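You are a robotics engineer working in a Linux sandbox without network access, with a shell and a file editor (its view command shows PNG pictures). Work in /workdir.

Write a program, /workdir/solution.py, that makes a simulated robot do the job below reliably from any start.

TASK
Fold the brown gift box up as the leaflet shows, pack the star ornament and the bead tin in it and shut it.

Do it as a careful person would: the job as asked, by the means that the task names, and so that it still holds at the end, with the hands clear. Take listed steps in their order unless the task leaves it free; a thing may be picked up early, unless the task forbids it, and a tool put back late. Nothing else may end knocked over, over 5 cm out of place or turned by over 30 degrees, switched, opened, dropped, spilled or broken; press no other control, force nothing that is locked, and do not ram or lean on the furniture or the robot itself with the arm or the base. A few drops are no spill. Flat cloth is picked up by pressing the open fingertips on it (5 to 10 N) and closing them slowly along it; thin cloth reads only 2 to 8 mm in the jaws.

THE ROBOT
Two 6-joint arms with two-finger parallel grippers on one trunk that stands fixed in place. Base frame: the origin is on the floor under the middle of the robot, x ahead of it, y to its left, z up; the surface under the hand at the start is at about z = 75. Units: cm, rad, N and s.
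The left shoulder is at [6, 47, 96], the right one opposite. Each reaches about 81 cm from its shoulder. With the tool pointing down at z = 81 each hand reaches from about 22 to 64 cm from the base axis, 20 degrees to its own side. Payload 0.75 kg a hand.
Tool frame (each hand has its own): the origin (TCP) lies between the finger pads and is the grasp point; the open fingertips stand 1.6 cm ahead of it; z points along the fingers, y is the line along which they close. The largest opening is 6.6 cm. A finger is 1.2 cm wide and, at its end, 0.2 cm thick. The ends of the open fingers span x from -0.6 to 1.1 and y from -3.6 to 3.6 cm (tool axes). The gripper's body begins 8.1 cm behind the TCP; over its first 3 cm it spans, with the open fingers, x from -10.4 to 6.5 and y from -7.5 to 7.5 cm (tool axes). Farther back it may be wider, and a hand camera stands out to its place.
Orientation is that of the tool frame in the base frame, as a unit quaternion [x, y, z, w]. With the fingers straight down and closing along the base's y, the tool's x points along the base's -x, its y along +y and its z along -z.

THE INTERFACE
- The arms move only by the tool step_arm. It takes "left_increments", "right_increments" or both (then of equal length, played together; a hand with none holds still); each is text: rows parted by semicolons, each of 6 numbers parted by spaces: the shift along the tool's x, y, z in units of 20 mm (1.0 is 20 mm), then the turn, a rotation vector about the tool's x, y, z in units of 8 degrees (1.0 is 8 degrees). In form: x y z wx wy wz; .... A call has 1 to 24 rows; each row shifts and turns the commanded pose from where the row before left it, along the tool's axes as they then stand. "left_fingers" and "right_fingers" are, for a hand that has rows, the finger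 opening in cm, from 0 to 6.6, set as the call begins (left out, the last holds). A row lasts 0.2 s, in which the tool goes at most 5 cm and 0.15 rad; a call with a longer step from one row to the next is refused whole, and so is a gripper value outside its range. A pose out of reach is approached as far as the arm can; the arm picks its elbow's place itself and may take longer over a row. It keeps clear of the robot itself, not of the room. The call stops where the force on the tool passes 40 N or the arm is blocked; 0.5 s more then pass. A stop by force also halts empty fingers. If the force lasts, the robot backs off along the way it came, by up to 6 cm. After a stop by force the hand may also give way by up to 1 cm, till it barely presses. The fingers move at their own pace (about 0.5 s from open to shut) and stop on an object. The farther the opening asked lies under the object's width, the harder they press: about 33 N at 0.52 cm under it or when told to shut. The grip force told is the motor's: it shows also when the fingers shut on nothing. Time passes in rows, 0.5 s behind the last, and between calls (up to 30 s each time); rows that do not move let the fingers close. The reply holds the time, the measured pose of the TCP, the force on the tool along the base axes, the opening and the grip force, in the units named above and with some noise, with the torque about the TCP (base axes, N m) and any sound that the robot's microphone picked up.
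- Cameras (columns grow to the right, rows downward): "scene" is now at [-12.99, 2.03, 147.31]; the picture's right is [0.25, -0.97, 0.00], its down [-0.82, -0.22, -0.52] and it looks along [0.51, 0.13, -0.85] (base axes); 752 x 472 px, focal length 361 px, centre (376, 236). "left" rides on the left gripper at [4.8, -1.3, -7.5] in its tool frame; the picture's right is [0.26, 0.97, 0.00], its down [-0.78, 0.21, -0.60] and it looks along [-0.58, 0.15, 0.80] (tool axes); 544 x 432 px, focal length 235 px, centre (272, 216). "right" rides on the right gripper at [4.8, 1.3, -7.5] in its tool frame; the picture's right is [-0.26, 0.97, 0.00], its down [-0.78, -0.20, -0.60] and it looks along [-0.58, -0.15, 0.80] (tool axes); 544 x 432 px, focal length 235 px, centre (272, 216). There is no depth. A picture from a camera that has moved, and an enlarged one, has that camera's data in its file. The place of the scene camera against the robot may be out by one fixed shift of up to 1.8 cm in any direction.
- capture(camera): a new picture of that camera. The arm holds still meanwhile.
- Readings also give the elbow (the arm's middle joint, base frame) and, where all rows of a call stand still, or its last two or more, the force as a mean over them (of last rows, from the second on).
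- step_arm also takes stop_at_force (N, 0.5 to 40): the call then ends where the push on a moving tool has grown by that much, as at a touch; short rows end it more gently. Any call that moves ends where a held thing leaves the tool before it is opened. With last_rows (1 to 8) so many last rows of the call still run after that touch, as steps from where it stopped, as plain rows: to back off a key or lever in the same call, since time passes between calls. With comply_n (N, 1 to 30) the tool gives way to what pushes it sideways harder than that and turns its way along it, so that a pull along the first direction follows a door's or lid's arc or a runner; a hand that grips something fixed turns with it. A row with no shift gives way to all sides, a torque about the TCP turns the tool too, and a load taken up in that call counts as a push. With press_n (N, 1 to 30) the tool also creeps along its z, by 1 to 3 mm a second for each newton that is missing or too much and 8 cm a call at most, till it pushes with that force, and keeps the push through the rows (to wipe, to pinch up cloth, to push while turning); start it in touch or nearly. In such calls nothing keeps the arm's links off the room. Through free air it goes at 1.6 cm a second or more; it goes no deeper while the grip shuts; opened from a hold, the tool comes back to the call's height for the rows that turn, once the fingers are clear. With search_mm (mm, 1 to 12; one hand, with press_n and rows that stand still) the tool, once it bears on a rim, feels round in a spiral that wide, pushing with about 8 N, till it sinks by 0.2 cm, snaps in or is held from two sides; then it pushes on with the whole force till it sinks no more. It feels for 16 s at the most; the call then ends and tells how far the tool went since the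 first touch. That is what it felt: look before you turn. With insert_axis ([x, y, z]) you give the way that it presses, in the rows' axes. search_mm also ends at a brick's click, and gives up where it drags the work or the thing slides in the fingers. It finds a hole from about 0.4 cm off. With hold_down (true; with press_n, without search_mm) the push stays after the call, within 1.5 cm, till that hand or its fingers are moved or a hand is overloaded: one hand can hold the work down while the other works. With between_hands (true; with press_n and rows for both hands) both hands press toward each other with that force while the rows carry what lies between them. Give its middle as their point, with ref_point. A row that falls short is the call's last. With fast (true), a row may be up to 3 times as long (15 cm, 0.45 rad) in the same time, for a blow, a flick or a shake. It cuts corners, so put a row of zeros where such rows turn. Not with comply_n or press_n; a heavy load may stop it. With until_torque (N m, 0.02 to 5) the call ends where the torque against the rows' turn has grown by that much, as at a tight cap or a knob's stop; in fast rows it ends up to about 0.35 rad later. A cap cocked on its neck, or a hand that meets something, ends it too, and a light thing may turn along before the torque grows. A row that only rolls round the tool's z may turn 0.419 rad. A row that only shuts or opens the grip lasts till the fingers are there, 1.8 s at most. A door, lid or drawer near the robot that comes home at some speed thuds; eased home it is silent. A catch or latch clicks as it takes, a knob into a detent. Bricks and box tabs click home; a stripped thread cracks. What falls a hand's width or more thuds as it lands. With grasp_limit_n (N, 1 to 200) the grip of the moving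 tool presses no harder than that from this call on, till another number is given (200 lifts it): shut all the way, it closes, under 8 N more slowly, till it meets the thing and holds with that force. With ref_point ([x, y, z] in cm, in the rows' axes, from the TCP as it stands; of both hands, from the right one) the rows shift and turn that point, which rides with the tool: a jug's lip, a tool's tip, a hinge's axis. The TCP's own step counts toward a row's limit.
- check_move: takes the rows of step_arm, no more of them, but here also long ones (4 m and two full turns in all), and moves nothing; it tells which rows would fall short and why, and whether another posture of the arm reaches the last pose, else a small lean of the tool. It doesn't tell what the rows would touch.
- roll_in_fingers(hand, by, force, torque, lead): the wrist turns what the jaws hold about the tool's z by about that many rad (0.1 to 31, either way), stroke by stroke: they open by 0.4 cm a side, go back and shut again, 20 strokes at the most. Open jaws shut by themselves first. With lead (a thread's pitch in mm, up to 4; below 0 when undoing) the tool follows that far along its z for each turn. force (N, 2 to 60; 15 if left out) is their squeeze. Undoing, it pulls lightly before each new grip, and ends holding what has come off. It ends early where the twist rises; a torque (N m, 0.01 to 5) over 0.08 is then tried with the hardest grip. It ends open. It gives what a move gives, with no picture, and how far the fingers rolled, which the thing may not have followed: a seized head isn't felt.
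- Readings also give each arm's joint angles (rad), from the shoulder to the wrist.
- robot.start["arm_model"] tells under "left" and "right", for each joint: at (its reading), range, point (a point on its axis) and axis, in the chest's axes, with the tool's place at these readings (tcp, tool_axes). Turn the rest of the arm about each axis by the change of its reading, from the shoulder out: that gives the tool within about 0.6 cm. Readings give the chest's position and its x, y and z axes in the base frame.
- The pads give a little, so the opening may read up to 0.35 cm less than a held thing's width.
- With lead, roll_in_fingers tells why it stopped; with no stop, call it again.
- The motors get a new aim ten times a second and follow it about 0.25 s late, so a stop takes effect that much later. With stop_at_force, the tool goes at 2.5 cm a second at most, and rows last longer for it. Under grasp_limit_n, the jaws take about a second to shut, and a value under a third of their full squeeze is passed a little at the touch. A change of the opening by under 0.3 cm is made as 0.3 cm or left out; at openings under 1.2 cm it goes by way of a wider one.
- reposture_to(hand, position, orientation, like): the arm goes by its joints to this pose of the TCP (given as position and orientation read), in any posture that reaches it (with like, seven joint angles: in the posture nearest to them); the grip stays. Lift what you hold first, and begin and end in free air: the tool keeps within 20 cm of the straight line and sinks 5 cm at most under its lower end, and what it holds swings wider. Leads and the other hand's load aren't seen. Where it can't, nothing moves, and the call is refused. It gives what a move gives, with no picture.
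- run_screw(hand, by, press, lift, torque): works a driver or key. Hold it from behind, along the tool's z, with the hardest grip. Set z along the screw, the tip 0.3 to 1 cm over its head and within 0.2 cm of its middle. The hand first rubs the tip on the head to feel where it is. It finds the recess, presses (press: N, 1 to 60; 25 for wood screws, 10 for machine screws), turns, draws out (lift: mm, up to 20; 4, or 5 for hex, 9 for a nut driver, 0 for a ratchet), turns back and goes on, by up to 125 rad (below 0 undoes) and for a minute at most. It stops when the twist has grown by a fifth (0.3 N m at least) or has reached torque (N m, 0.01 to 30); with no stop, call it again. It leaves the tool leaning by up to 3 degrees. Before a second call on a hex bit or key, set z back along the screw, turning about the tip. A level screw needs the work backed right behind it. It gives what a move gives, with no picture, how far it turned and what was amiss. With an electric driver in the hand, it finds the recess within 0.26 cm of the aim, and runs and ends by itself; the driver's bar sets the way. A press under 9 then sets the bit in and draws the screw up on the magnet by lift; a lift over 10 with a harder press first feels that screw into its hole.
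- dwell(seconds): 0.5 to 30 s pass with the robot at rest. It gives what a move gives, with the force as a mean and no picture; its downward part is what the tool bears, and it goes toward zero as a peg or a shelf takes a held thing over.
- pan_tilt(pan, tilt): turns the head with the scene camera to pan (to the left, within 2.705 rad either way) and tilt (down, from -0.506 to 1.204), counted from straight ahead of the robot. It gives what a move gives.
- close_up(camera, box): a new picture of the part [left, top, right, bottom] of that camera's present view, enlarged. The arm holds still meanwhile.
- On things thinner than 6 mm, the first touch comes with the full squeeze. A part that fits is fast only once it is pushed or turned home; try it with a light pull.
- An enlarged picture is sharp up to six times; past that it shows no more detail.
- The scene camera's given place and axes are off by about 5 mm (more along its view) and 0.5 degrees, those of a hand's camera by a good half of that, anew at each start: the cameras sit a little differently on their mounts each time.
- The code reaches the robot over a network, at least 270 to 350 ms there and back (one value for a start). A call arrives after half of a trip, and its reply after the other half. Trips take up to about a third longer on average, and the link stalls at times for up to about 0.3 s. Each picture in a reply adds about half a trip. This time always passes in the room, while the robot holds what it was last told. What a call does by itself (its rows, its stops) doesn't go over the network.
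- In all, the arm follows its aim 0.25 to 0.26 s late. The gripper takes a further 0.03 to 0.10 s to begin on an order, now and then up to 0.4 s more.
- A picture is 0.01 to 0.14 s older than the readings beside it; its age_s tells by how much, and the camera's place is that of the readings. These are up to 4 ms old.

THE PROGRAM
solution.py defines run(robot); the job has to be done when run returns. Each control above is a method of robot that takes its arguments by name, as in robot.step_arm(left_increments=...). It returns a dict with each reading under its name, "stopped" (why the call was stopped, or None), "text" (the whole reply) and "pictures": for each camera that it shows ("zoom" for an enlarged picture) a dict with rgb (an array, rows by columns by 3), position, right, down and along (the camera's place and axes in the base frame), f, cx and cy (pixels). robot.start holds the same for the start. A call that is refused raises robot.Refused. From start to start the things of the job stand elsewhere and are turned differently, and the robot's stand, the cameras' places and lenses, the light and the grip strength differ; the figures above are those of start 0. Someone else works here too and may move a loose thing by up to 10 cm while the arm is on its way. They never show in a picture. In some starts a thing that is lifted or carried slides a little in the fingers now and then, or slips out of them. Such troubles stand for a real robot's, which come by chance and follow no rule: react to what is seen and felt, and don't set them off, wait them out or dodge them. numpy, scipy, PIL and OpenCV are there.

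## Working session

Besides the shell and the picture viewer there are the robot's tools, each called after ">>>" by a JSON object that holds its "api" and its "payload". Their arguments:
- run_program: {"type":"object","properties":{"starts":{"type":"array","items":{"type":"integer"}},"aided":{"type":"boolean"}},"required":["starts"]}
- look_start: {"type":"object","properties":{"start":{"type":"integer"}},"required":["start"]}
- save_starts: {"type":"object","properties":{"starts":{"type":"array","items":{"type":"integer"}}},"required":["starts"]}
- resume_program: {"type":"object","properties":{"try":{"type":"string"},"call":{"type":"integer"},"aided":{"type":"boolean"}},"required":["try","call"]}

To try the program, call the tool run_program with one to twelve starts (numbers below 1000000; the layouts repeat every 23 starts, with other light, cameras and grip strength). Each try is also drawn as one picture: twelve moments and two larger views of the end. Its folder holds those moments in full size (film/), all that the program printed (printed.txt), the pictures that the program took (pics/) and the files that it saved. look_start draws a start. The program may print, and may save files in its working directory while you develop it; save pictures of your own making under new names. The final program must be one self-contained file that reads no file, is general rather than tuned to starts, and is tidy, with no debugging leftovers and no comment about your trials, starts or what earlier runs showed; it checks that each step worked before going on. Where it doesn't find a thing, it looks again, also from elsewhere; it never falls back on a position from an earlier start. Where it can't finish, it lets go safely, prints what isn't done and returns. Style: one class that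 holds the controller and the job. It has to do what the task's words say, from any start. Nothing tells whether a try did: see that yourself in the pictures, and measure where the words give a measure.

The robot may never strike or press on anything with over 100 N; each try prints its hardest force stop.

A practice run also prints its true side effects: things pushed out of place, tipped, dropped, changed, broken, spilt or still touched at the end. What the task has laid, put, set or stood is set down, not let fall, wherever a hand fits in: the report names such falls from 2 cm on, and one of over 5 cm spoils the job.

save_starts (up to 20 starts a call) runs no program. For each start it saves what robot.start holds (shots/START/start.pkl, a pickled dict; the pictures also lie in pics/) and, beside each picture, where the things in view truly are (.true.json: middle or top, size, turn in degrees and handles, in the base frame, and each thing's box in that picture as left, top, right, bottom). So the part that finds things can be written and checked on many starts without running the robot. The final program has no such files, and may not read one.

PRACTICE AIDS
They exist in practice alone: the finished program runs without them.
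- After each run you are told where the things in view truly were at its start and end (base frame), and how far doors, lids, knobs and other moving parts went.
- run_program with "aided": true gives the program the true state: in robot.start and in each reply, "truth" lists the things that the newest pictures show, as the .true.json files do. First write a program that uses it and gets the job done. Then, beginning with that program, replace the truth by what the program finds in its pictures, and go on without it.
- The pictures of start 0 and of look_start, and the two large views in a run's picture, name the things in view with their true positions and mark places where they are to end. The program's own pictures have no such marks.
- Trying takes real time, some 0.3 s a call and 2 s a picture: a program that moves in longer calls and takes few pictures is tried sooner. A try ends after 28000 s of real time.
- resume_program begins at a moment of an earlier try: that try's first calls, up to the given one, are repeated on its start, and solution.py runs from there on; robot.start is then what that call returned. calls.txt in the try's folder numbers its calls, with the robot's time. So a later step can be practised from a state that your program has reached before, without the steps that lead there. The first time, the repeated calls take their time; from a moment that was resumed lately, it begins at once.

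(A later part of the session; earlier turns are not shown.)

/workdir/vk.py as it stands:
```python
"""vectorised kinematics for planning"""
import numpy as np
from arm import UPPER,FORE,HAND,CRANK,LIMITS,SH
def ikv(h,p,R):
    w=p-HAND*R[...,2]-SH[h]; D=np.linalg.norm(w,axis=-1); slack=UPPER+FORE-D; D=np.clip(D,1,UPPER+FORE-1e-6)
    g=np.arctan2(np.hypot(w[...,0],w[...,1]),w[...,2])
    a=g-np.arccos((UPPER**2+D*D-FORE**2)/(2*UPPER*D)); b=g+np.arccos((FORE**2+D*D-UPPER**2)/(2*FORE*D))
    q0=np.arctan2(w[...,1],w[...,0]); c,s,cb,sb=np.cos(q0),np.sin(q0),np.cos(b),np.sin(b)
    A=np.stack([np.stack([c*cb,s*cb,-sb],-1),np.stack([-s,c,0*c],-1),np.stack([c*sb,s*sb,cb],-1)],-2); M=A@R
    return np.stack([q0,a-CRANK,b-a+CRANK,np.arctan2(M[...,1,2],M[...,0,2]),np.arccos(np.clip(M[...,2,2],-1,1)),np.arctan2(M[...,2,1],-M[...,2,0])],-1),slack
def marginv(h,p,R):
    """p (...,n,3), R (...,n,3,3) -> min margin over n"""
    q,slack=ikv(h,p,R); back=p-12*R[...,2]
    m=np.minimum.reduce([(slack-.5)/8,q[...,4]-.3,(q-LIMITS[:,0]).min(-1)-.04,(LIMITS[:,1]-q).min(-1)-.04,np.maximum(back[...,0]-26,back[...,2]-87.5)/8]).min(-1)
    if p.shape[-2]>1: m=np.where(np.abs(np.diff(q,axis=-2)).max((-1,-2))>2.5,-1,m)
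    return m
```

```bash
cd /workdir && cat box.py prim.py job.py job2.py
```

```text
import numpy as np, cv2
from kin import rodr
from scipy.spatial.transform import Rotation as Rot
T=0.3
def _panels():
    P={}
    def add(n,parent,pt,axis,poly,bound):
        P[n]=dict(parent=parent,pt=np.array([*pt,T/2]),axis=np.array([*axis,0.]),poly=np.array(poly,float),bound=bound)
    # bound = indices of edges that are creases
    add('base',None,(0,0),(1,0),[(7.65,-8.15),(7.65,8.15),(-7.65,8.15),(-7.65,-8.15)],(0,1,2,3))
    add('front','base',(0,8.15),(1,0),[(-7.65,8.15),(7.65,8.15),(7.8,8.6),(7.8,13.26),(-7.8,13.26),(-7.8,8.6)],(0,3))
    add('top','front',(0,13.26),(1,0),[(-7.35,13.26),(7.35,13.26),(7.35,13.94),(-7.35,13.94)],(0,2))
    add('inner','top',(0,13.94),(1,0),[(-7.35,13.94),(7.35,13.94),(7.1,18.82),(5.85,18.82),(5.7,19.12),(2.55,19.12),(2.4,18.82),(-2.4,18.82),(-2.55,19.12),(-5.7,19.12),(-5.85,18.82),(-7.1,18.82)],(0,))
    add('back','base',(0,-8.15),(-1,0),[(7.65,-8.15),(-7.65,-8.15),(-7.65,-13.26),(7.65,-13.26)],(0,2))
    add('lid','back',(0,-13.26),(-1,0),[(7.25,-13.26),(-7.25,-13.26),(-7.25,-28.5),(7.25,-28.5)],(0,1,2,3))
    add('flap','lid',(0,-28.5),(-1,0),[(6.8,-28.5),(-6.8,-28.5),(-5.6,-32.67),(5.6,-32.67)],(0,))
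    for k,g in (('L',1),('R',-1)):
        m=lambda L:[(g*x,y) for x,y in L]
        add('side'+k,'base',(g*7.65,0),(0,-g),m([(7.65,7.83),(7.65,-7.83),(12.77,-7.83),(12.77,7.83)]),(0,1,3))
        add('fear'+k,'side'+k,(g*10,7.82),(1,0),m([(7.93,7.82),(12.55,7.82),(12.55,11.9),(11.5,13.83),(7.93,13.83)]),(0,))
        add('bear'+k,'side'+k,(g*10,-7.82),(-1,0),m([(7.93,-7.82),(12.55,-7.82),(12.55,-11.6),(11.55,-13.52),(7.93,-13.52)]),(0,))
        add('wing'+k,'lid',(g*7.18,-20),(0,-g),m([(7.18,-27.8),(7.18,-13.8),(8.2,-13.96),(9.35,-14.95),(10.55,-16.5),(11.62,-18.45),(11.62,-26.07)]),(0,))
    for p in P.values():
        a=p['poly']; b=np.roll(a,-1,0); p['sgn']=np.sign(np.sum(a[:,0]*b[:,1]-a[:,1]*b[:,0]))
    return P
PANELS=_panels()
SLOTS=[np.array([(g*2.35,7.33),(g*6.0,7.33),(g*6.0,7.79),(g*2.35,7.79)]) for g in (1,-1)]
def frames(pose,ang):
    """pose (R,t) of B; returns panel->(R,t) taking flat coords to world"""
    F={}
    for n,p in PANELS.items():
        if p['parent'] is None: F[n]=pose; continue
        R,t=F[p['parent']]; Q=rodr(p['axis'],np.radians(ang.get(n,0.)))
        F[n]=(R@Q,t+R@(p['pt']-Q@p['pt']))
    return F
def pose2(x,y,yaw,z=75.): return rodr([0,0,1],np.radians(yaw)),np.array([x,y,z],float)
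def _samples(step=.35):
    S={}
    for n,p in PANELS.items():
        rows=[]
        loops=[(p['poly'],p['sgn'],p['bound'])]
        if n=='base': loops+=[(s,-np.sign(s[0,0]),()) for s in SLOTS]
        for a,sg,bound in loops:
            for i in range(len(a)):
                if i in bound: continue
                u,v=a[i],a[(i+1)%len(a)]; L=np.linalg.norm(v-u); d=(v-u)/L; k=max(1,int(L/step))
                for f in (np.arange(k)+.5)/k: rows.append([*(u+(v-u)*f),*d,sg*d[1],-sg*d[0]])
        S[n]=np.array(rows).reshape(-1,6)
    return S
SAMPLES=_samples()
def proj(c,P):
    d=P-c['position']; z=d@c['along']; z=np.maximum(z,.1)
    return np.stack([c['cx']-.5+c['f']*(d@c['right'])/z,c['cy']-.5+c['f']*(d@c['down'])/z],-1)
def inpoly(poly,q):
    a=poly[:,None,:]; b=np.roll(poly,-1,0)[:,None,:]
    cr=((a[...,1]>q[:,1])!=(b[...,1]>q[:,1]))&(q[:,0]<(b[...,0]-a[...,0])*(q[:,1]-a[...,1])/(b[...,1]-a[...,1]+1e-12)+a[...,0])
    return cr.sum(0)%2==1
def hits(F,eye,P,skip=None):
    """for rays eye->P: (hidden before P, card behind P)"""
    hid=np.zeros(len(P),bool); beh=hid.copy()
    for n,(R,t) in F.items():
        if n==skip: continue
        e=(eye-t)@R; q=(P-t)@R; z=T if e[2]>0 else 0.
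        dz=q[:,2]-e[2]; s=(z-e[2])/np.where(np.abs(dz)<1e-9,1e-9,dz)
        ins=inpoly(PANELS[n]['poly'],(e+(q-e)*s[:,None])[:,:2])&(s>0)
        gap=(s-1)*np.linalg.norm(q-e,axis=1)
        hid|=ins&(gap<-.1); beh|=ins&(gap>.1)
    return hid,beh
def edge_points(F,c,names=None):
    """visible outline points of each panel's camera-facing face: name-> (local pts, local dirs, local normals, dark(edge face visible), card behind)"""
    out={}
    eye=c['position']
    for n in names or PANELS:
        S=SAMPLES[n]
        if not len(S): continue
        R,t=F[n]; e=(eye-t)@R
        L=np.c_[S[:,:2],np.full(len(S),T if e[2]>T/2 else 0.)]; W=L@R.T+t
        hid,beh=hits(F,eye,W,n)
        v=e-L; v/=np.linalg.norm(v,axis=1)[:,None]
        dark=(v[:,:2]*S[:,4:6]).sum(1)
        ok=~hid&((W-eye)@c['along']>2)&(np.abs(v[:,2])>.08)
        z=np.zeros(ok.sum())
        out[n]=(L[ok],np.c_[S[ok,2:4],z],np.c_[S[ok,4:6],z],dark[ok],beh[ok])
    return out
def moved(c,x,about):
    Q=Rot.from_rotvec(np.radians(x[3:6])).as_matrix(); d=dict(c)
    d['position']=about+x[:3]+Q@(c['position']-about)
    for k in ('right','down','along'): d[k]=Q@c[k]
    return d
def samp(im,uv): return cv2.remap(im,uv[...,0].astype('f'),uv[...,1].astype('f'),cv2.INTER_LINEAR,borderMode=cv2.BORDER_REPLICATE)
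def prep(c):
    if 'log' not in c:
        im=cv2.GaussianBlur(c['rgb'].astype('f'),(0,0),.7); c['log']=np.log(im+8)
        c['card']=((im[...,0]>im[...,1]*1.04)&(im[...,0]>im[...,2]*1.2)&(im[...,0]>45)).astype('f')
    return c
def match(F,c,reach,names=None):
    """-> list of (name, local pts, image normal, measured uv, weight)"""
    H,Wd=c['rgb'].shape[:2]; out=[]
    offs=np.arange(-reach-2,reach+2.01,.5)
    for n,(L,D,N,dark,beh) in edge_points(F,c,names).items():
        if not len(L): continue
        R,t=F[n]; uv=proj(c,L@R.T+t); d=proj(c,(L+.05*D)@R.T+t)-uv; o=proj(c,(L+.05*N)@R.T+t)-uv
        nn=np.c_[d[:,1],-d[:,0]]; nn/=np.linalg.norm(nn,axis=1)[:,None]+1e-12; nn*=np.sign((nn*o).sum(1))[:,None]
        ok=(uv[:,0]>3)&(uv[:,1]>3)&(uv[:,0]<Wd-4)&(uv[:,1]<H-4)
        if not ok.any(): continue
        L,uv,nn=L[ok],uv[ok],nn[ok]
        G=uv[:,None]+nn[:,None]*offs[None,:,None]
        pr=samp(c['log'],G)[...,0]; cd=samp(c['card'],G)
        if 'mask' in c: cd=cd*(samp(c['mask'],G)<.01)
        pr=np.exp(pr)
        g=(pr[:,2:-6]-pr[:,6:-2])/pr[:,:-8]*cd[:,:-8]; oo=offs[4:-4]
        k=np.argmax(g*(1-.3*np.abs(oo)/reach),1); i=np.arange(len(k)); kk=np.clip(k,1,len(oo)-2)
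        a,b,e=g[i,kk-1],g[i,kk],g[i,kk+1]; sub=np.clip(.5*(a-e)/np.minimum(a-2*b+e,-1e-6),-1,1)
        good=(g[i,k]>.15)&(k==kk)
        out.append((n,L[good],nn[good],(uv+nn*(oo[kk]+.5*sub)[:,None])[good],len(L)))
    return out
def draw(F,c,scale=1):
    im=cv2.resize(c['rgb'],None,fx=scale,fy=scale).copy()
    for n,(L,*_) in edge_points(F,c).items():
        R,t=F[n]
        for u in (proj(c,L@R.T+t)+.5)*scale-.5:
            if np.abs(u).max()<5000: cv2.circle(im,(int(round(u[0])),int(round(u[1]))),1,(255,0,255),-1)
    return im
from scipy.optimize import least_squares
def fit_cam(F,c,about,x0=None,sig=(.6,.6,.6,3,3,3),reaches=(30,20,12,8,5,3,3)):
    prep(c); x0=np.zeros(6) if x0 is None else np.array(x0,float); x=x0.copy(); sig=np.array(sig)
    for reach in reaches:
        M=match(F,moved(c,x,about),reach)
        W=np.vstack([L@F[n][0].T+F[n][1] for n,L,*_ in M]); N=np.vstack([m[2] for m in M]); U=np.vstack([m[3] for m in M])
        res=lambda x:((proj(moved(c,x,about),W)-U)*N).sum(1)
        for it in range(3):
            r=res(x); J=np.stack([(res(x+1e-3*e)-r)/1e-3 for e in np.eye(6)],1)
            w=1/(1+(r/max(.6,reach/4))**2)/ 4
            Hs=J.T@(J*w[:,None])+np.diag(1/sig**2)
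            x=x-np.linalg.solve(Hs,J.T@(w*r)+(x-x0)/sig**2)
    r=res(x)
    return x,dict(n=len(r),tot=sum(m[4] for m in M),inl=int((np.abs(r)<1).sum()),med=round(float(np.median(np.abs(r))),2),sd=np.round(np.sqrt(np.diag(np.linalg.inv(Hs))),2))
from lib2 import *
DOWN=frame([0,0,-1],[0,1,0])
PARK={'left':[24,36,106],'right':[24,-36,106]}
# crease: centre point, outward dir, panel length, range along the crease
CREASE={'sideL':((7.65,0),(1,0),5.12,6),'sideR':((-7.65,0),(-1,0),5.12,6),'wingL':((7.18,-22.3),(1,0),4.44,2.5),'wingR':((-7.18,-22.3),(-1,0),4.44,2.5),
        'flap':((0,-28.5),(0,-1),4.17,4),'inner':((0,13.5),(0,1),5.32,1.2)}
class Site:
    def __init__(s,d,name,h,pos,phi,g):
        o,u,s.L,_=CREASE[name]; s.d,s.name,s.h,s.phi,s.g,s.pos=d,name,h,phi,g,pos
        s.span={'side':15.7,'wing':14,'flap':13.6,'inne':14.7}[name[:4]]; s.u=np.array([*u,0.]); s.c=np.cross(s.u,UP); s.o=np.array([*o,0.])+pos*s.c
        s.x=.9 if s.R(0)[2,0]<-.02 else -.15 if s.R(0)[2,0]>.02 else .38
    def R(s,r): return rot(s.c,r)@rot(s.u,s.phi)@frame([0,0,-1],s.g*s.u)
    def tip(s,y): return [s.x,s.g*y,1.6]
    def at(s,a,z,r,y,F=0): return s.d.at(s.o+a*s.u+z*UP,s.R(r),s.tip(y),(0,0,-F))
    def where(s,y): p=s.d.tipB(s.h,s.tip(y))-s.o; return np.array([p@s.u,p[2]])
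    def bent(s,t,r=1.): a=np.radians(t); return s.at(r*np.cos(np.pi-a),.15+r*np.sin(a),t-90,0) if False else s.at(r*np.cos(a),.15+r*np.sin(a),t-90,0)
class Job(Dev):
    def margin(s,h,poses):
        m=9; q0=None
        for w in poses:
            q,slack=s.ik(h,w[0],w[1]); wrist=w[0]-12*w[1][:,2]
            if q0 is not None and np.abs(q-q0).max()>3.3: m=min(m,-1)
            q0=q
            m=min(m,(slack-.5)/8,q[4]-.3,(q-arm.LIMITS[:,0]).min()-.04,(arm.LIMITS[:,1]-q).min()-.04,max(wrist[0]-26,wrist[2]-87.5)/8)
        return m
    def site(s,name,rho,hands=HANDS):
        best=None
        for h in hands:
            for g in (1,-1):
                for pos in np.linspace(-1,1,5)*CREASE[name][3]:
                    for phi in range(-25,26,5):
                        S=Site(s,name,h,pos,phi,g); m=s.margin(h,[S.at(-.5,.3,-3,-3.3),S.at(-.5,.8,rho,-3.3),S.at(0,9,0,0)])
                        cost=abs(phi)/20+abs(pos)/12+30*max(0,.1-m)+.3*abs(s.ik(h,*S.at(0,1,0,0)[:2])[0][5])
                        if best is None or cost<best[0]: best=cost,m,S
        S=best[2]; print(name,'site',S.h,S.pos,S.phi,S.g,'margin %.2f'%best[1]); return S
    def travel(s,h,w,z=92,f=None):
        """joint-space transfer above height z"""
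        p,R=s.goal(h); way=[]
        if p[2]<z-1:
            for k in (1,.6,.3):
                up=p+UP*(z-p[2])*k
                if s.margin(h,[(up,R)])>0: way.append((up,R)); p=up; break
        qa=s.ik(h,p,R)[0]; top=w[0]+UP*max(0,z-w[0][2])
        if s.margin(h,[(top,w[1])])<0: top=w[0]+UP*max(0,z-w[0][2])*.4
        qb=s.ik(h,top,w[1])[0]; n=int(np.ceil(np.linalg.norm(qb-qa)/.115))+1
        way+=[s.fk(h,qa+(qb-qa)*k/n) for k in range(1,n+1)]+[w]
        s.go(h,*way,f=f,free=True,step=4.4,turn=7.6)
    def park(s,h): s.travel(h,(np.array(PARK[h],float),DOWN))
    def pinch(s,S,rho,press=22,N=15,tilt=-2.4):
        h=S.h; L=S.L; t=np.radians(s.ang.get(S.name,0)); L=S.L*np.cos(t); w=min(6.6,L+1.2); a=-.55
        s.travel(h,S.at(a,3,tilt,-w/2),f=6.6); s.locate(h)
        s.settle(h,S.at(a,1.1,tilt,-w/2),f=w)
        s.go(h,S.at(a,.3,tilt,-w/2),S.at(a,.3,tilt,-w/2,press),step=.5)
        w2=L+.35; m=(w-w2)/2
        s.go(h,*[S.at(a+m,.3,tilt,-w2/2,press)]*6,*[S.at(a+m,.3+max(r,0)*.004,r,-w2/2,press) for r in np.linspace(tilt,rho,8)[1:]],f=0,grasp_limit_n=N)
        s.rec('rolled',h)
        s.go(h,*[S.at(a+m,.8,rho,-w2/2)]*2,S.at(a,4,0,-3.3),f=6.6,free=True); s.rec('rest',h)
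    def gather(s,S):
        h=S.h; s.locate(h); t=np.radians(s.ang[S.name]); ex=S.L*np.cos(t); ez=S.L*np.sin(t); w=ex+1.2
        s.settle(h,S.at(ex+.7,ez+.8,-2,w/2),f=w)
        s.go(h,S.at(ex+.7,.1,-2,w/2,3),S.at(ex+.7,.1,-2,w/2,3),step=.7)
        s.go(h,S.at(ex/2,.2,0,0,3),f=ex)
        s.grip(h,0,3,grasp_limit_n=200); top=S.L-ez+.1
        s.go(h,*[S.at(a*S.L/5.12,z*top,0,0) for z,a in ((.2,3),(.4,2.8),(.6,2.3),(.75,1.5),(.85,.5),(.9,0))],step=.5); s.rec('gathered',h)
        return S.where(0)[1]
    def crush(s,S,r,t1=135,t2=178):
        h=S.h
        s.go(h,*[S.bent(x,r) for x in np.linspace(90,t1,7)]); s.rec('bent',h)
        w=2.2; k=.0058*S.span/15.7
        def P(t,rho):
            a=np.radians(t); F=k*(.47*t+3)/r*100
            return S.at(r*np.cos(a)+.15*np.sin(a),.15+r*np.sin(a)-.15*np.cos(a),rho,w/2,F)
        s.go(h,P(t1+8,t1-90),f=w,step=9,turn=9); s.rec('opened',h)
        s.go(h,*[P(t,rho) for t,rho in zip(np.linspace(t1+8,155,4),np.linspace(t1-90,15,4))]); s.rec('over',h)
        s.go(h,*[P(t,rho) for t,rho in zip(np.linspace(155,t2,4),np.linspace(15,0,4))]); s.rec('flat',h)
        s.go(h,*[S.at(r*np.cos(a)+.3,.5+r*np.sin(a),0,w/2) for a in np.radians([160,140,120])],S.at(1.5,6.5,0,w/2),free=True); s.rec('rest',h)
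from dev import *
class J(Job):
    def carry(s,h,x,y,yaw,lift=.3):
        p,R=s.goal(h); A,a=s.B; N,n=BX.pose2(x,y,yaw); Q=N@A.T
        s.go(h,(p+UP*lift,R),(Q@(p-a)+n+UP*lift,Q@R),(Q@(p-a)+n,Q@R),step=1.5,turn=4); s.B=N,n
    def pinch(s,S,rho,press=20,tilt=-2.2,a=-.5):
        h=S.h; t=np.radians(s.ang.get(S.name,0)); L=S.L*np.cos(t); w=min(6.6,L+.5-a); a=L+.5-w
        s.travel(h,S.at(a,3+S.L*np.sin(t),tilt,-w/2),f=6.6); s.locate(h)
        s.settle(h,S.at(a,1.1+S.L*np.sin(t),tilt,-w/2),f=w)
        s.go(h,S.at(a,.3,tilt,-w/2),S.at(a,.3,tilt,-w/2,press),step=.5)
        w2=w-.55; P=lambda r,F=press:S.at(a,.3+max(r,0)*.004,r,-w2/2,F)
        s.go(h,*[P(r) for r in np.r_[np.linspace(tilt,2,9),np.linspace(3,22,9),np.linspace(22,rho,6)[1:]]],f=0,grasp_limit_n=8 if t<.04 else 11); s.rec('rolled',h)
        w=min(6.6,max(s.opening(h)+.7,w)); s.go(h,S.at(a,.6,rho,-w/2),S.at(a,1.5,rho-8,-w/2),S.at(a,4,0,-w/2),f=w,free=True); s.rec('rest',h)
    def fold(s,name,hands,top,n,pose):
        for k in range(5):
            S=s.site(name,45,hands); h=S.h
            s.pinch(S,40)
            if s.ang[name]>13: break
        r=s.gather(S)-.15; print('r',r)
        if pose: s.carry(h,*pose)
        for k in range(n): s.go(h,*[S.bent(x,r) for x in np.r_[np.linspace(90,top,6),np.linspace(top,90,6)]])
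        s.rec('bent',h)
        if pose: s.carry(h,*pose)
        s.go(h,S.at(.5,r,0,0),S.at(.6,8,0,0),f=3,free=True); s.rec('rest',h)
    def ear(s,name,h,e1,r=3.5,press=12,tilt=6):
        gx=1 if name[-1]=='L' else -1; gy=1 if name[0]=='f' else -1
        side=np.radians(s.ang['side'+name[-1]]); H=np.array([gx*(7.65+4*np.cos(side)),gy*7.82,0]); U=np.array([0,gy,0.]); V=np.array([-gx,0,0.])
        E=lambda e:H+r*(U*np.cos(np.radians(e))+V*np.sin(np.radians(e)))
        A=E(s.ang[name]-16); T=E(e1); c=unit(T-A); P=A+6.6*c; w=max(1.2,np.linalg.norm(P-T)+.5)
        best=None
        for g in (1,-1):
            R=rot(np.cross(UP,c),tilt)@frame([0,0,-1],g*c)
            pose=lambda z,o,F=0,R=R,g=g:s.at(P+UP*z,R,[.38,g*o/2,1.6],(0,0,-F))
            m=s.margin(h,[pose(.3,6.6),pose(7,6.6),pose(.3,w)]); q=s.ik(h,*pose(.3,6.6)[:2])[0]
            if best is None or min(m,.2)-.05*abs(q[5])>best[0]: best=min(m,.2)-.05*abs(q[5]),pose,m
        pose=best[1]; print(name,'A',A,'P',P,'w',w,'margin',best[2])
        s.travel(h,pose(7,6.6),f=6.6,z=86); s.locate(h)
        s.settle(h,pose(1.2,6.6)); s.go(h,pose(.3,6.6),pose(.3,6.6,press),step=.6); s.rec('down',h)
        s.go(h,pose(.3,6.6,press),pose(.3,w,press),f=w,step=1,wait=1); s.rec('shut',h)
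        s.go(h,pose(.3,6.6,press),f=6.6,step=1.5)
        s.go(h,pose(.6,6.6),pose(7,6.6),free=True); s.rec('rest',h)
from job import *
import itertools
BODY=np.array([(0,y,-9.6,2) for y in (-6,-3,0,3,6)]+[(4.8,0,-7.7,2),(-4,0,-10.5,2.6),(-8,0,-10.5,2.6),(0,0,-13,3),(0,0,-16.5,3.3),(0,0,-20,3.5),(.3,0,-6,2.2),(.3,0,-3,1.4),(.3,0,0,.8)],float)
TIP=np.array([.38,0,1.6])
def balls(h,w):
    p,R=w[:2]; out=np.c_[BODY[:,:3]@R.T+p,BODY[:,3]]; e=arm.fk(h,arm.ik(h,p,R)[0],True)[2][2]
    return np.vstack([out,[(*(out[10,:3]+(e-out[10,:3])*f),3.8) for f in (.2,.4,.6,.8,1)]])
def gap(A,B): return (np.linalg.norm(A[:,None,:3]-B[None,:,:3],axis=2)-A[:,None,3]-B[None,:,3]).min()
def other(h): return 'left' if h=='right' else 'right'
from vk import ikv
def marginv(h,p,R):
    q,slack=ikv(h,p,R); c=p[...,None,:]+BODY[:,:3]@np.swapaxes(R,-1,-2)
    stand=(np.hypot(np.maximum(c[...,0]-19,0),np.maximum(c[...,2]-84.5,0))-BODY[:,3]).min(-1); low=(c[...,:11,2]-BODY[:11,3]).min(-1)-75.5
    m=np.minimum.reduce([(slack-.5)/8,q[...,4]-.3,(q-arm.LIMITS[:,0]).min(-1)-.04,(arm.LIMITS[:,1]-q).min(-1)-.04,stand/8,low/8]).min(-1)
    return np.where(np.abs(np.diff(q,axis=-2)).max((-1,-2))>3.3,-1,m) if p.shape[-2]>1 else m
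class K(J):
    def margin(s,h,P): return float(marginv(h,np.array([w[0] for w in P])-s.cal(h)[1],np.array([w[1] for w in P])))
    def on(s,name,ang,P,z,g,F=(0,0,0),tool=None):
        a={**s.ang,**ang}; R,t=BX.frames(s.B,a)[name]
        Q=(R if tool is None else BX.frames(s.B,{**a,**tool})[name][0])@frame([*z,0],[0,0,g])
        return R@[*P,.15]+t-Q@TIP,Q,np.array(F,float)
    def overside(s,name,pose=None,top=141,press=16,r=3.2,hold=4):
        gx=1 if name[-1]=='L' else -1; best=None; a0=s.ang[name]
        for h,g,pos,phi in itertools.product(HANDS,(1,-1),(-5,0,5),range(-35,36,7)):
            z=(-gx*np.cos(np.radians(phi)),np.sin(np.radians(phi)))
            f=lambda a,r=r,F=0,g=g,pos=pos,z=z:s.on(name,{name:a},(gx*(7.65+r),pos),z,g,(0,0,-F),{name:min(a,133)})
            m=s.margin(h,[f(a0,7)]+[f(a) for a in np.linspace(a0,top,9)]); cost=abs(phi)/20+abs(pos)/12+30*max(0,.12-m)+.3*abs(s.ik(h,*f(90)[:2])[0][5])
            if best is None or cost<best[0]: best=cost,m,h,f,(g,pos,phi)
        _,m,h,f,info=best; print(name,h,m,info)
        s.clear(h); s.travel(h,f(a0,8),f=3,z=88); s.locate(h); a0=s.ang[name]
        s.settle(h,f(a0,5.8)); s.go(h,f(a0),step=1.5); s.grip(h,0,3,grasp_limit_n=200)
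        s.go(h,*[f(a) for a in np.linspace(a0,130,7)],f(top,F=press)); s.r.dwell(seconds=hold); s.rec('top',h)
        s.go(h,*[f(a) for a in np.linspace(130,82,7)])
        if pose: s.carry(h,*pose)
        s.go(h,f(82),f(82),f(82,8),f=2.5,free=True); s.rec('rest',h)
    def holder(s,h,avoid,spots,F=8):
        best=None
        for x,y in spots:
            p=s.W([x,y,.3]); d=unit((arm.SH[h]-p)*[1,1,0])
            for lean,turn,yaw in itertools.product((0,15,30,40),(-40,0,40),range(0,360,90)):
                if lean==0 and turn: continue
                e=rot(UP,turn)@d; R=rot(np.cross(UP,e),lean)@frame(-UP,rot(UP,yaw)@e); w=(p-R@TIP,R)
                m=s.margin(h,[w,(w[0]+4*UP,R)])
                if m<0: continue
                b=balls(h,w); low=(b[:11,2]-b[:11,3]).min()-75
                cost=lean/40+30*max(0,.15-m)+.2*abs(s.ik(h,*w)[0][5])+max(0,4-gap(b,avoid))+max(0,4-low)
                if best is None or cost<best[0]: best=cost,w,(x,y,lean,turn,yaw,m,gap(b,avoid),low)
        print('holder',h,np.array(best[2])); p,R=best[1]
        s.travel(h,(p+4*UP,R),f=0,z=88); s.locate(h)
        s.go(h,(p+.6*UP,R),(p,R),(p,R,(0,0,-F)),step=1.2)
    def earplan(s,name,top,r=3.2,depth=2.2,hands=HANDS):
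        gx=1 if name[-1]=='L' else -1; gy=1 if name[0]=='f' else -1; best=None; side='side'+name[-1]
        for h,g,psi in itertools.product(hands,(1,-1),(0,8,16)):
            z=(-gx*np.cos(np.radians(psi)),gy*np.sin(np.radians(psi)))
            f=lambda e,d=depth,g=g,z=z,sa=None:s.on(name,{name:e,side:sa or s.ang[side]},(gx*(12.55-d),gy*(7.82+r)),z,g)
            P=[f(s.ang[name],-2)]+[f(e) for e in np.linspace(s.ang[name],top,6)]+[f(85,-2)]; m=s.margin(h,P)
            q6=np.array([s.ik(h,*w[:2])[0][5] for w in P])
            if np.abs(np.diff(q6)).max()>2.5: m=-1
            cost=psi/30+30*max(0,.15-m)+.1*np.abs(q6).max()
            if best is None or cost<best[0]: best=cost,m,h,f,np.vstack([balls(h,w) for w in P]),(g,psi)
        print(name,best[1:3],best[5]); return best[2:5]
    def ear2(s,name,h,f,top,hold=4):
        s.travel(h,f(s.ang[name],-3),f=2.5,z=86); s.locate(h); e0=s.ang[name]
        s.settle(h,f(e0,-.7)); s.go(h,f(e0),step=1.5); s.grip(h,0,3,grasp_limit_n=200); s.rec('held',h)
        s.go(h,*[f(e) for e in np.linspace(e0,top,12)]); s.r.dwell(seconds=hold); s.rec('top',h)
        s.go(h,*[f(e) for e in np.linspace(top,86,6)]); s.go(h,f(86),f(86),f(86,-3),f=2.5,free=True); s.rec('rest',h)
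    def lift(s,h,dz=5,f=None): p,R=s.goal(h); s.go(h,(p,R),(p+dz*UP,R),f=f,free=True)
    def side(s,name,hands,pose):
        for k in range(5):
            S=s.site(name,45,hands); h=S.h; s.clear(h)
            s.pinch(S,40)
            if s.ang[name]>13: break
        r=s.gather(S)-.15; print('r',r)
        if pose: s.carry(h,*pose)
        s.go(h,S.at(.9,r,0,0),S.at(.9,r,0,0),S.at(.9,r,0,0),S.at(1.2,8,0,0),f=5,free=True); s.rec('rest',h)
    def clear(s,h):
        o=other(h)
        if np.linalg.norm(s.goal(o)[0]-PARK[o])>5: s.park(o)
    def side(s,name,pose,after,top=141,press=16):
        def over(S,r,t,F=0): a=np.radians(t); return S.at(r*np.cos(a),.15+r*np.sin(a),min(t,133)-90,0,F)
        for k in range(5):
            best=None; B=s.B
            for h,g,pos,phi in itertools.product(HANDS,(1,-1),(-6,-3,0,3,6),range(-25,26,5)):
                S=Site(s,name,h,pos,phi,g); s.B=B; m=s.margin(h,[S.at(-.5,.3,-3,-2.8),S.at(-.5,.3,20,-2.8),S.at(-.5,.8,40,-2.8),S.at(0,7,0,0)])
                if m<0: continue
                s.B=BX.pose2(*pose); m=min(m,s.margin(h,[over(S,3.4,t) for t in np.linspace(82,top,7)])); s.B=BX.pose2(*after); m=min(m,s.margin(h,[over(S,3.4,82),over(S,8,82)]))
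                cost=abs(phi)/20+abs(pos)/12+30*max(0,.12-m)+.3*abs(s.ik(h,*S.at(0,1,0,0)[:2])[0][5])
                if best is None or cost<best[0]: best=cost,m,S
            s.B=B; S=best[2]; h=S.h; print(name,'site',S.h,S.pos,S.phi,S.g,'margin %.2f'%best[1]); s.clear(h)
            s.pinch(S,40)
            if s.ang[name]>13: break
        r=s.gather(S)-.15; print('r',r); s.carry(h,*pose)
        s.go(h,*[over(S,r,t) for t in np.linspace(90,130,6)],over(S,r,top,press)); s.r.dwell(seconds=4); s.rec('top',h)
        s.go(h,*[over(S,r,t) for t in np.linspace(130,82,7)]); s.carry(h,*after)
        s.go(h,over(S,r,82),over(S,r,82),over(S,8,82),f=2.5,free=True); s.rec('rest',h)
    def pinch(s,S,rho,press=20,tilt=-2.2,a=-.5):
        h=S.h; t=np.radians(s.ang.get(S.name,0)); L=S.L*np.cos(t); w=min(6.6,L+.5-a); a=L+.5-w
        s.travel(h,S.at(a,3+S.L*np.sin(t),tilt,-w/2),f=6.6,z=84); s.locate(h)
        s.settle(h,S.at(a,1.1+S.L*np.sin(t),tilt,-w/2),f=w)
        if t>.1: press=15
        s.go(h,S.at(a,.3,tilt,-w/2),S.at(a,.3,tilt,-w/2,press),step=.5)
        w2=w-.55; P=lambda r,F=press:S.at(a,.3+max(r,0)*.004,r,-w2/2,F)
        s.go(h,*[P(r) for r in np.r_[np.linspace(tilt,2,9),np.linspace(3,22,9),np.linspace(22,rho,6)[1:]]],f=0,grasp_limit_n=8 if t<.04 else 11); s.r.dwell(seconds=1.5); s.rec('rolled',h)
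        w=min(6.6,max(s.opening(h)+.7,w)); s.go(h,S.at(a,.6,rho,-w/2),S.at(a,1.5,rho-8,-w/2),S.at(a,4,0,-w/2),f=w,free=True); s.rec('rest',h)
    def gather(s,S):
        h=S.h; s.locate(h); t=np.radians(s.ang[S.name]); ex=S.L*np.cos(t); ez=S.L*np.sin(t); w=ex+1.1
        s.settle(h,S.at(-.4,ez+.8,0,-w/2),f=w)
        s.go(h,S.at(-.4,.3,0,-w/2),S.at(-.4,.3,0,-w/2,6),step=.7)
        s.go(h,S.at(-.2,.3,0,-ex/2,6),f=0,grasp_limit_n=10,wait=3)
        P=[S.at(S.L*np.cos(a)-ez/np.tan(a)/2,.25+(S.L*np.sin(a)-ez)*.9,0,0) for a in np.linspace(t,np.pi/2,9)]
        s.go(h,*P,f=0,grasp_limit_n=20,step=.5,wait=2); s.grip(h,0,2,grasp_limit_n=200); s.rec('gathered',h)
        return S.where(0)[1]
    def side(s,name,pose,after,top=141,press=16):
        def over(S,r,t,F=0): a=np.radians(t); return S.at(r*np.cos(a),.15+r*np.sin(a),min(t,133)-90,0,F)
        for k in range(7):
            best=None; B=s.B
            for h,g,pos,phi in itertools.product(HANDS,(1,-1),(-6,-3,0,3,6),range(-25,26,5)):
                S=Site(s,name,h,pos,phi,g); s.B=B; m=s.margin(h,[S.at(-.5,.3,-3,-2.8),S.at(-.5,.3,20,-2.8),S.at(-.5,.8,40,-2.8),S.at(0,7,0,0)])
                if m<0: continue
                s.B=BX.pose2(*pose); m=min(m,s.margin(h,[over(S,3.,t) for t in np.linspace(82,top,7)])); s.B=BX.pose2(*after); m=min(m,s.margin(h,[over(S,3.4,82),over(S,8,82)]))
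                cost=abs(phi)/20+abs(pos)/12+30*max(0,.12-m)+.3*abs(s.ik(h,*S.at(0,1,0,0)[:2])[0][5])+(0 if k==0 or (h,g)==was else 1)
                if best is None or cost<best[0]: best=cost,m,S
            s.B=B; S=best[2]; h=S.h; print(name,'site',S.h,S.pos,S.phi,S.g,'margin %.2f'%best[1]); s.clear(h)
            if s.ang[name]<22: was=S.h,S.g; s.pinch(S,40); continue
            s.travel(h,S.at(2,6,0,0),f=6.6,z=80); r=s.gather(S)-.15; print('r',r)
            if s.opening(h)>.1: break
            s.lift(h,f=6.6)
        s.carry(h,*pose)
        s.go(h,*[over(S,r,t) for t in np.linspace(90,130,6)],over(S,r,top,press)); s.r.dwell(seconds=4); s.rec('top',h)
        s.go(h,*[over(S,r,t) for t in np.linspace(130,82,7)]); s.carry(h,*after)
        s.go(h,over(S,r,82),over(S,r,82),over(S,8,82),f=2.5,free=True); s.rec('rest',h)
```

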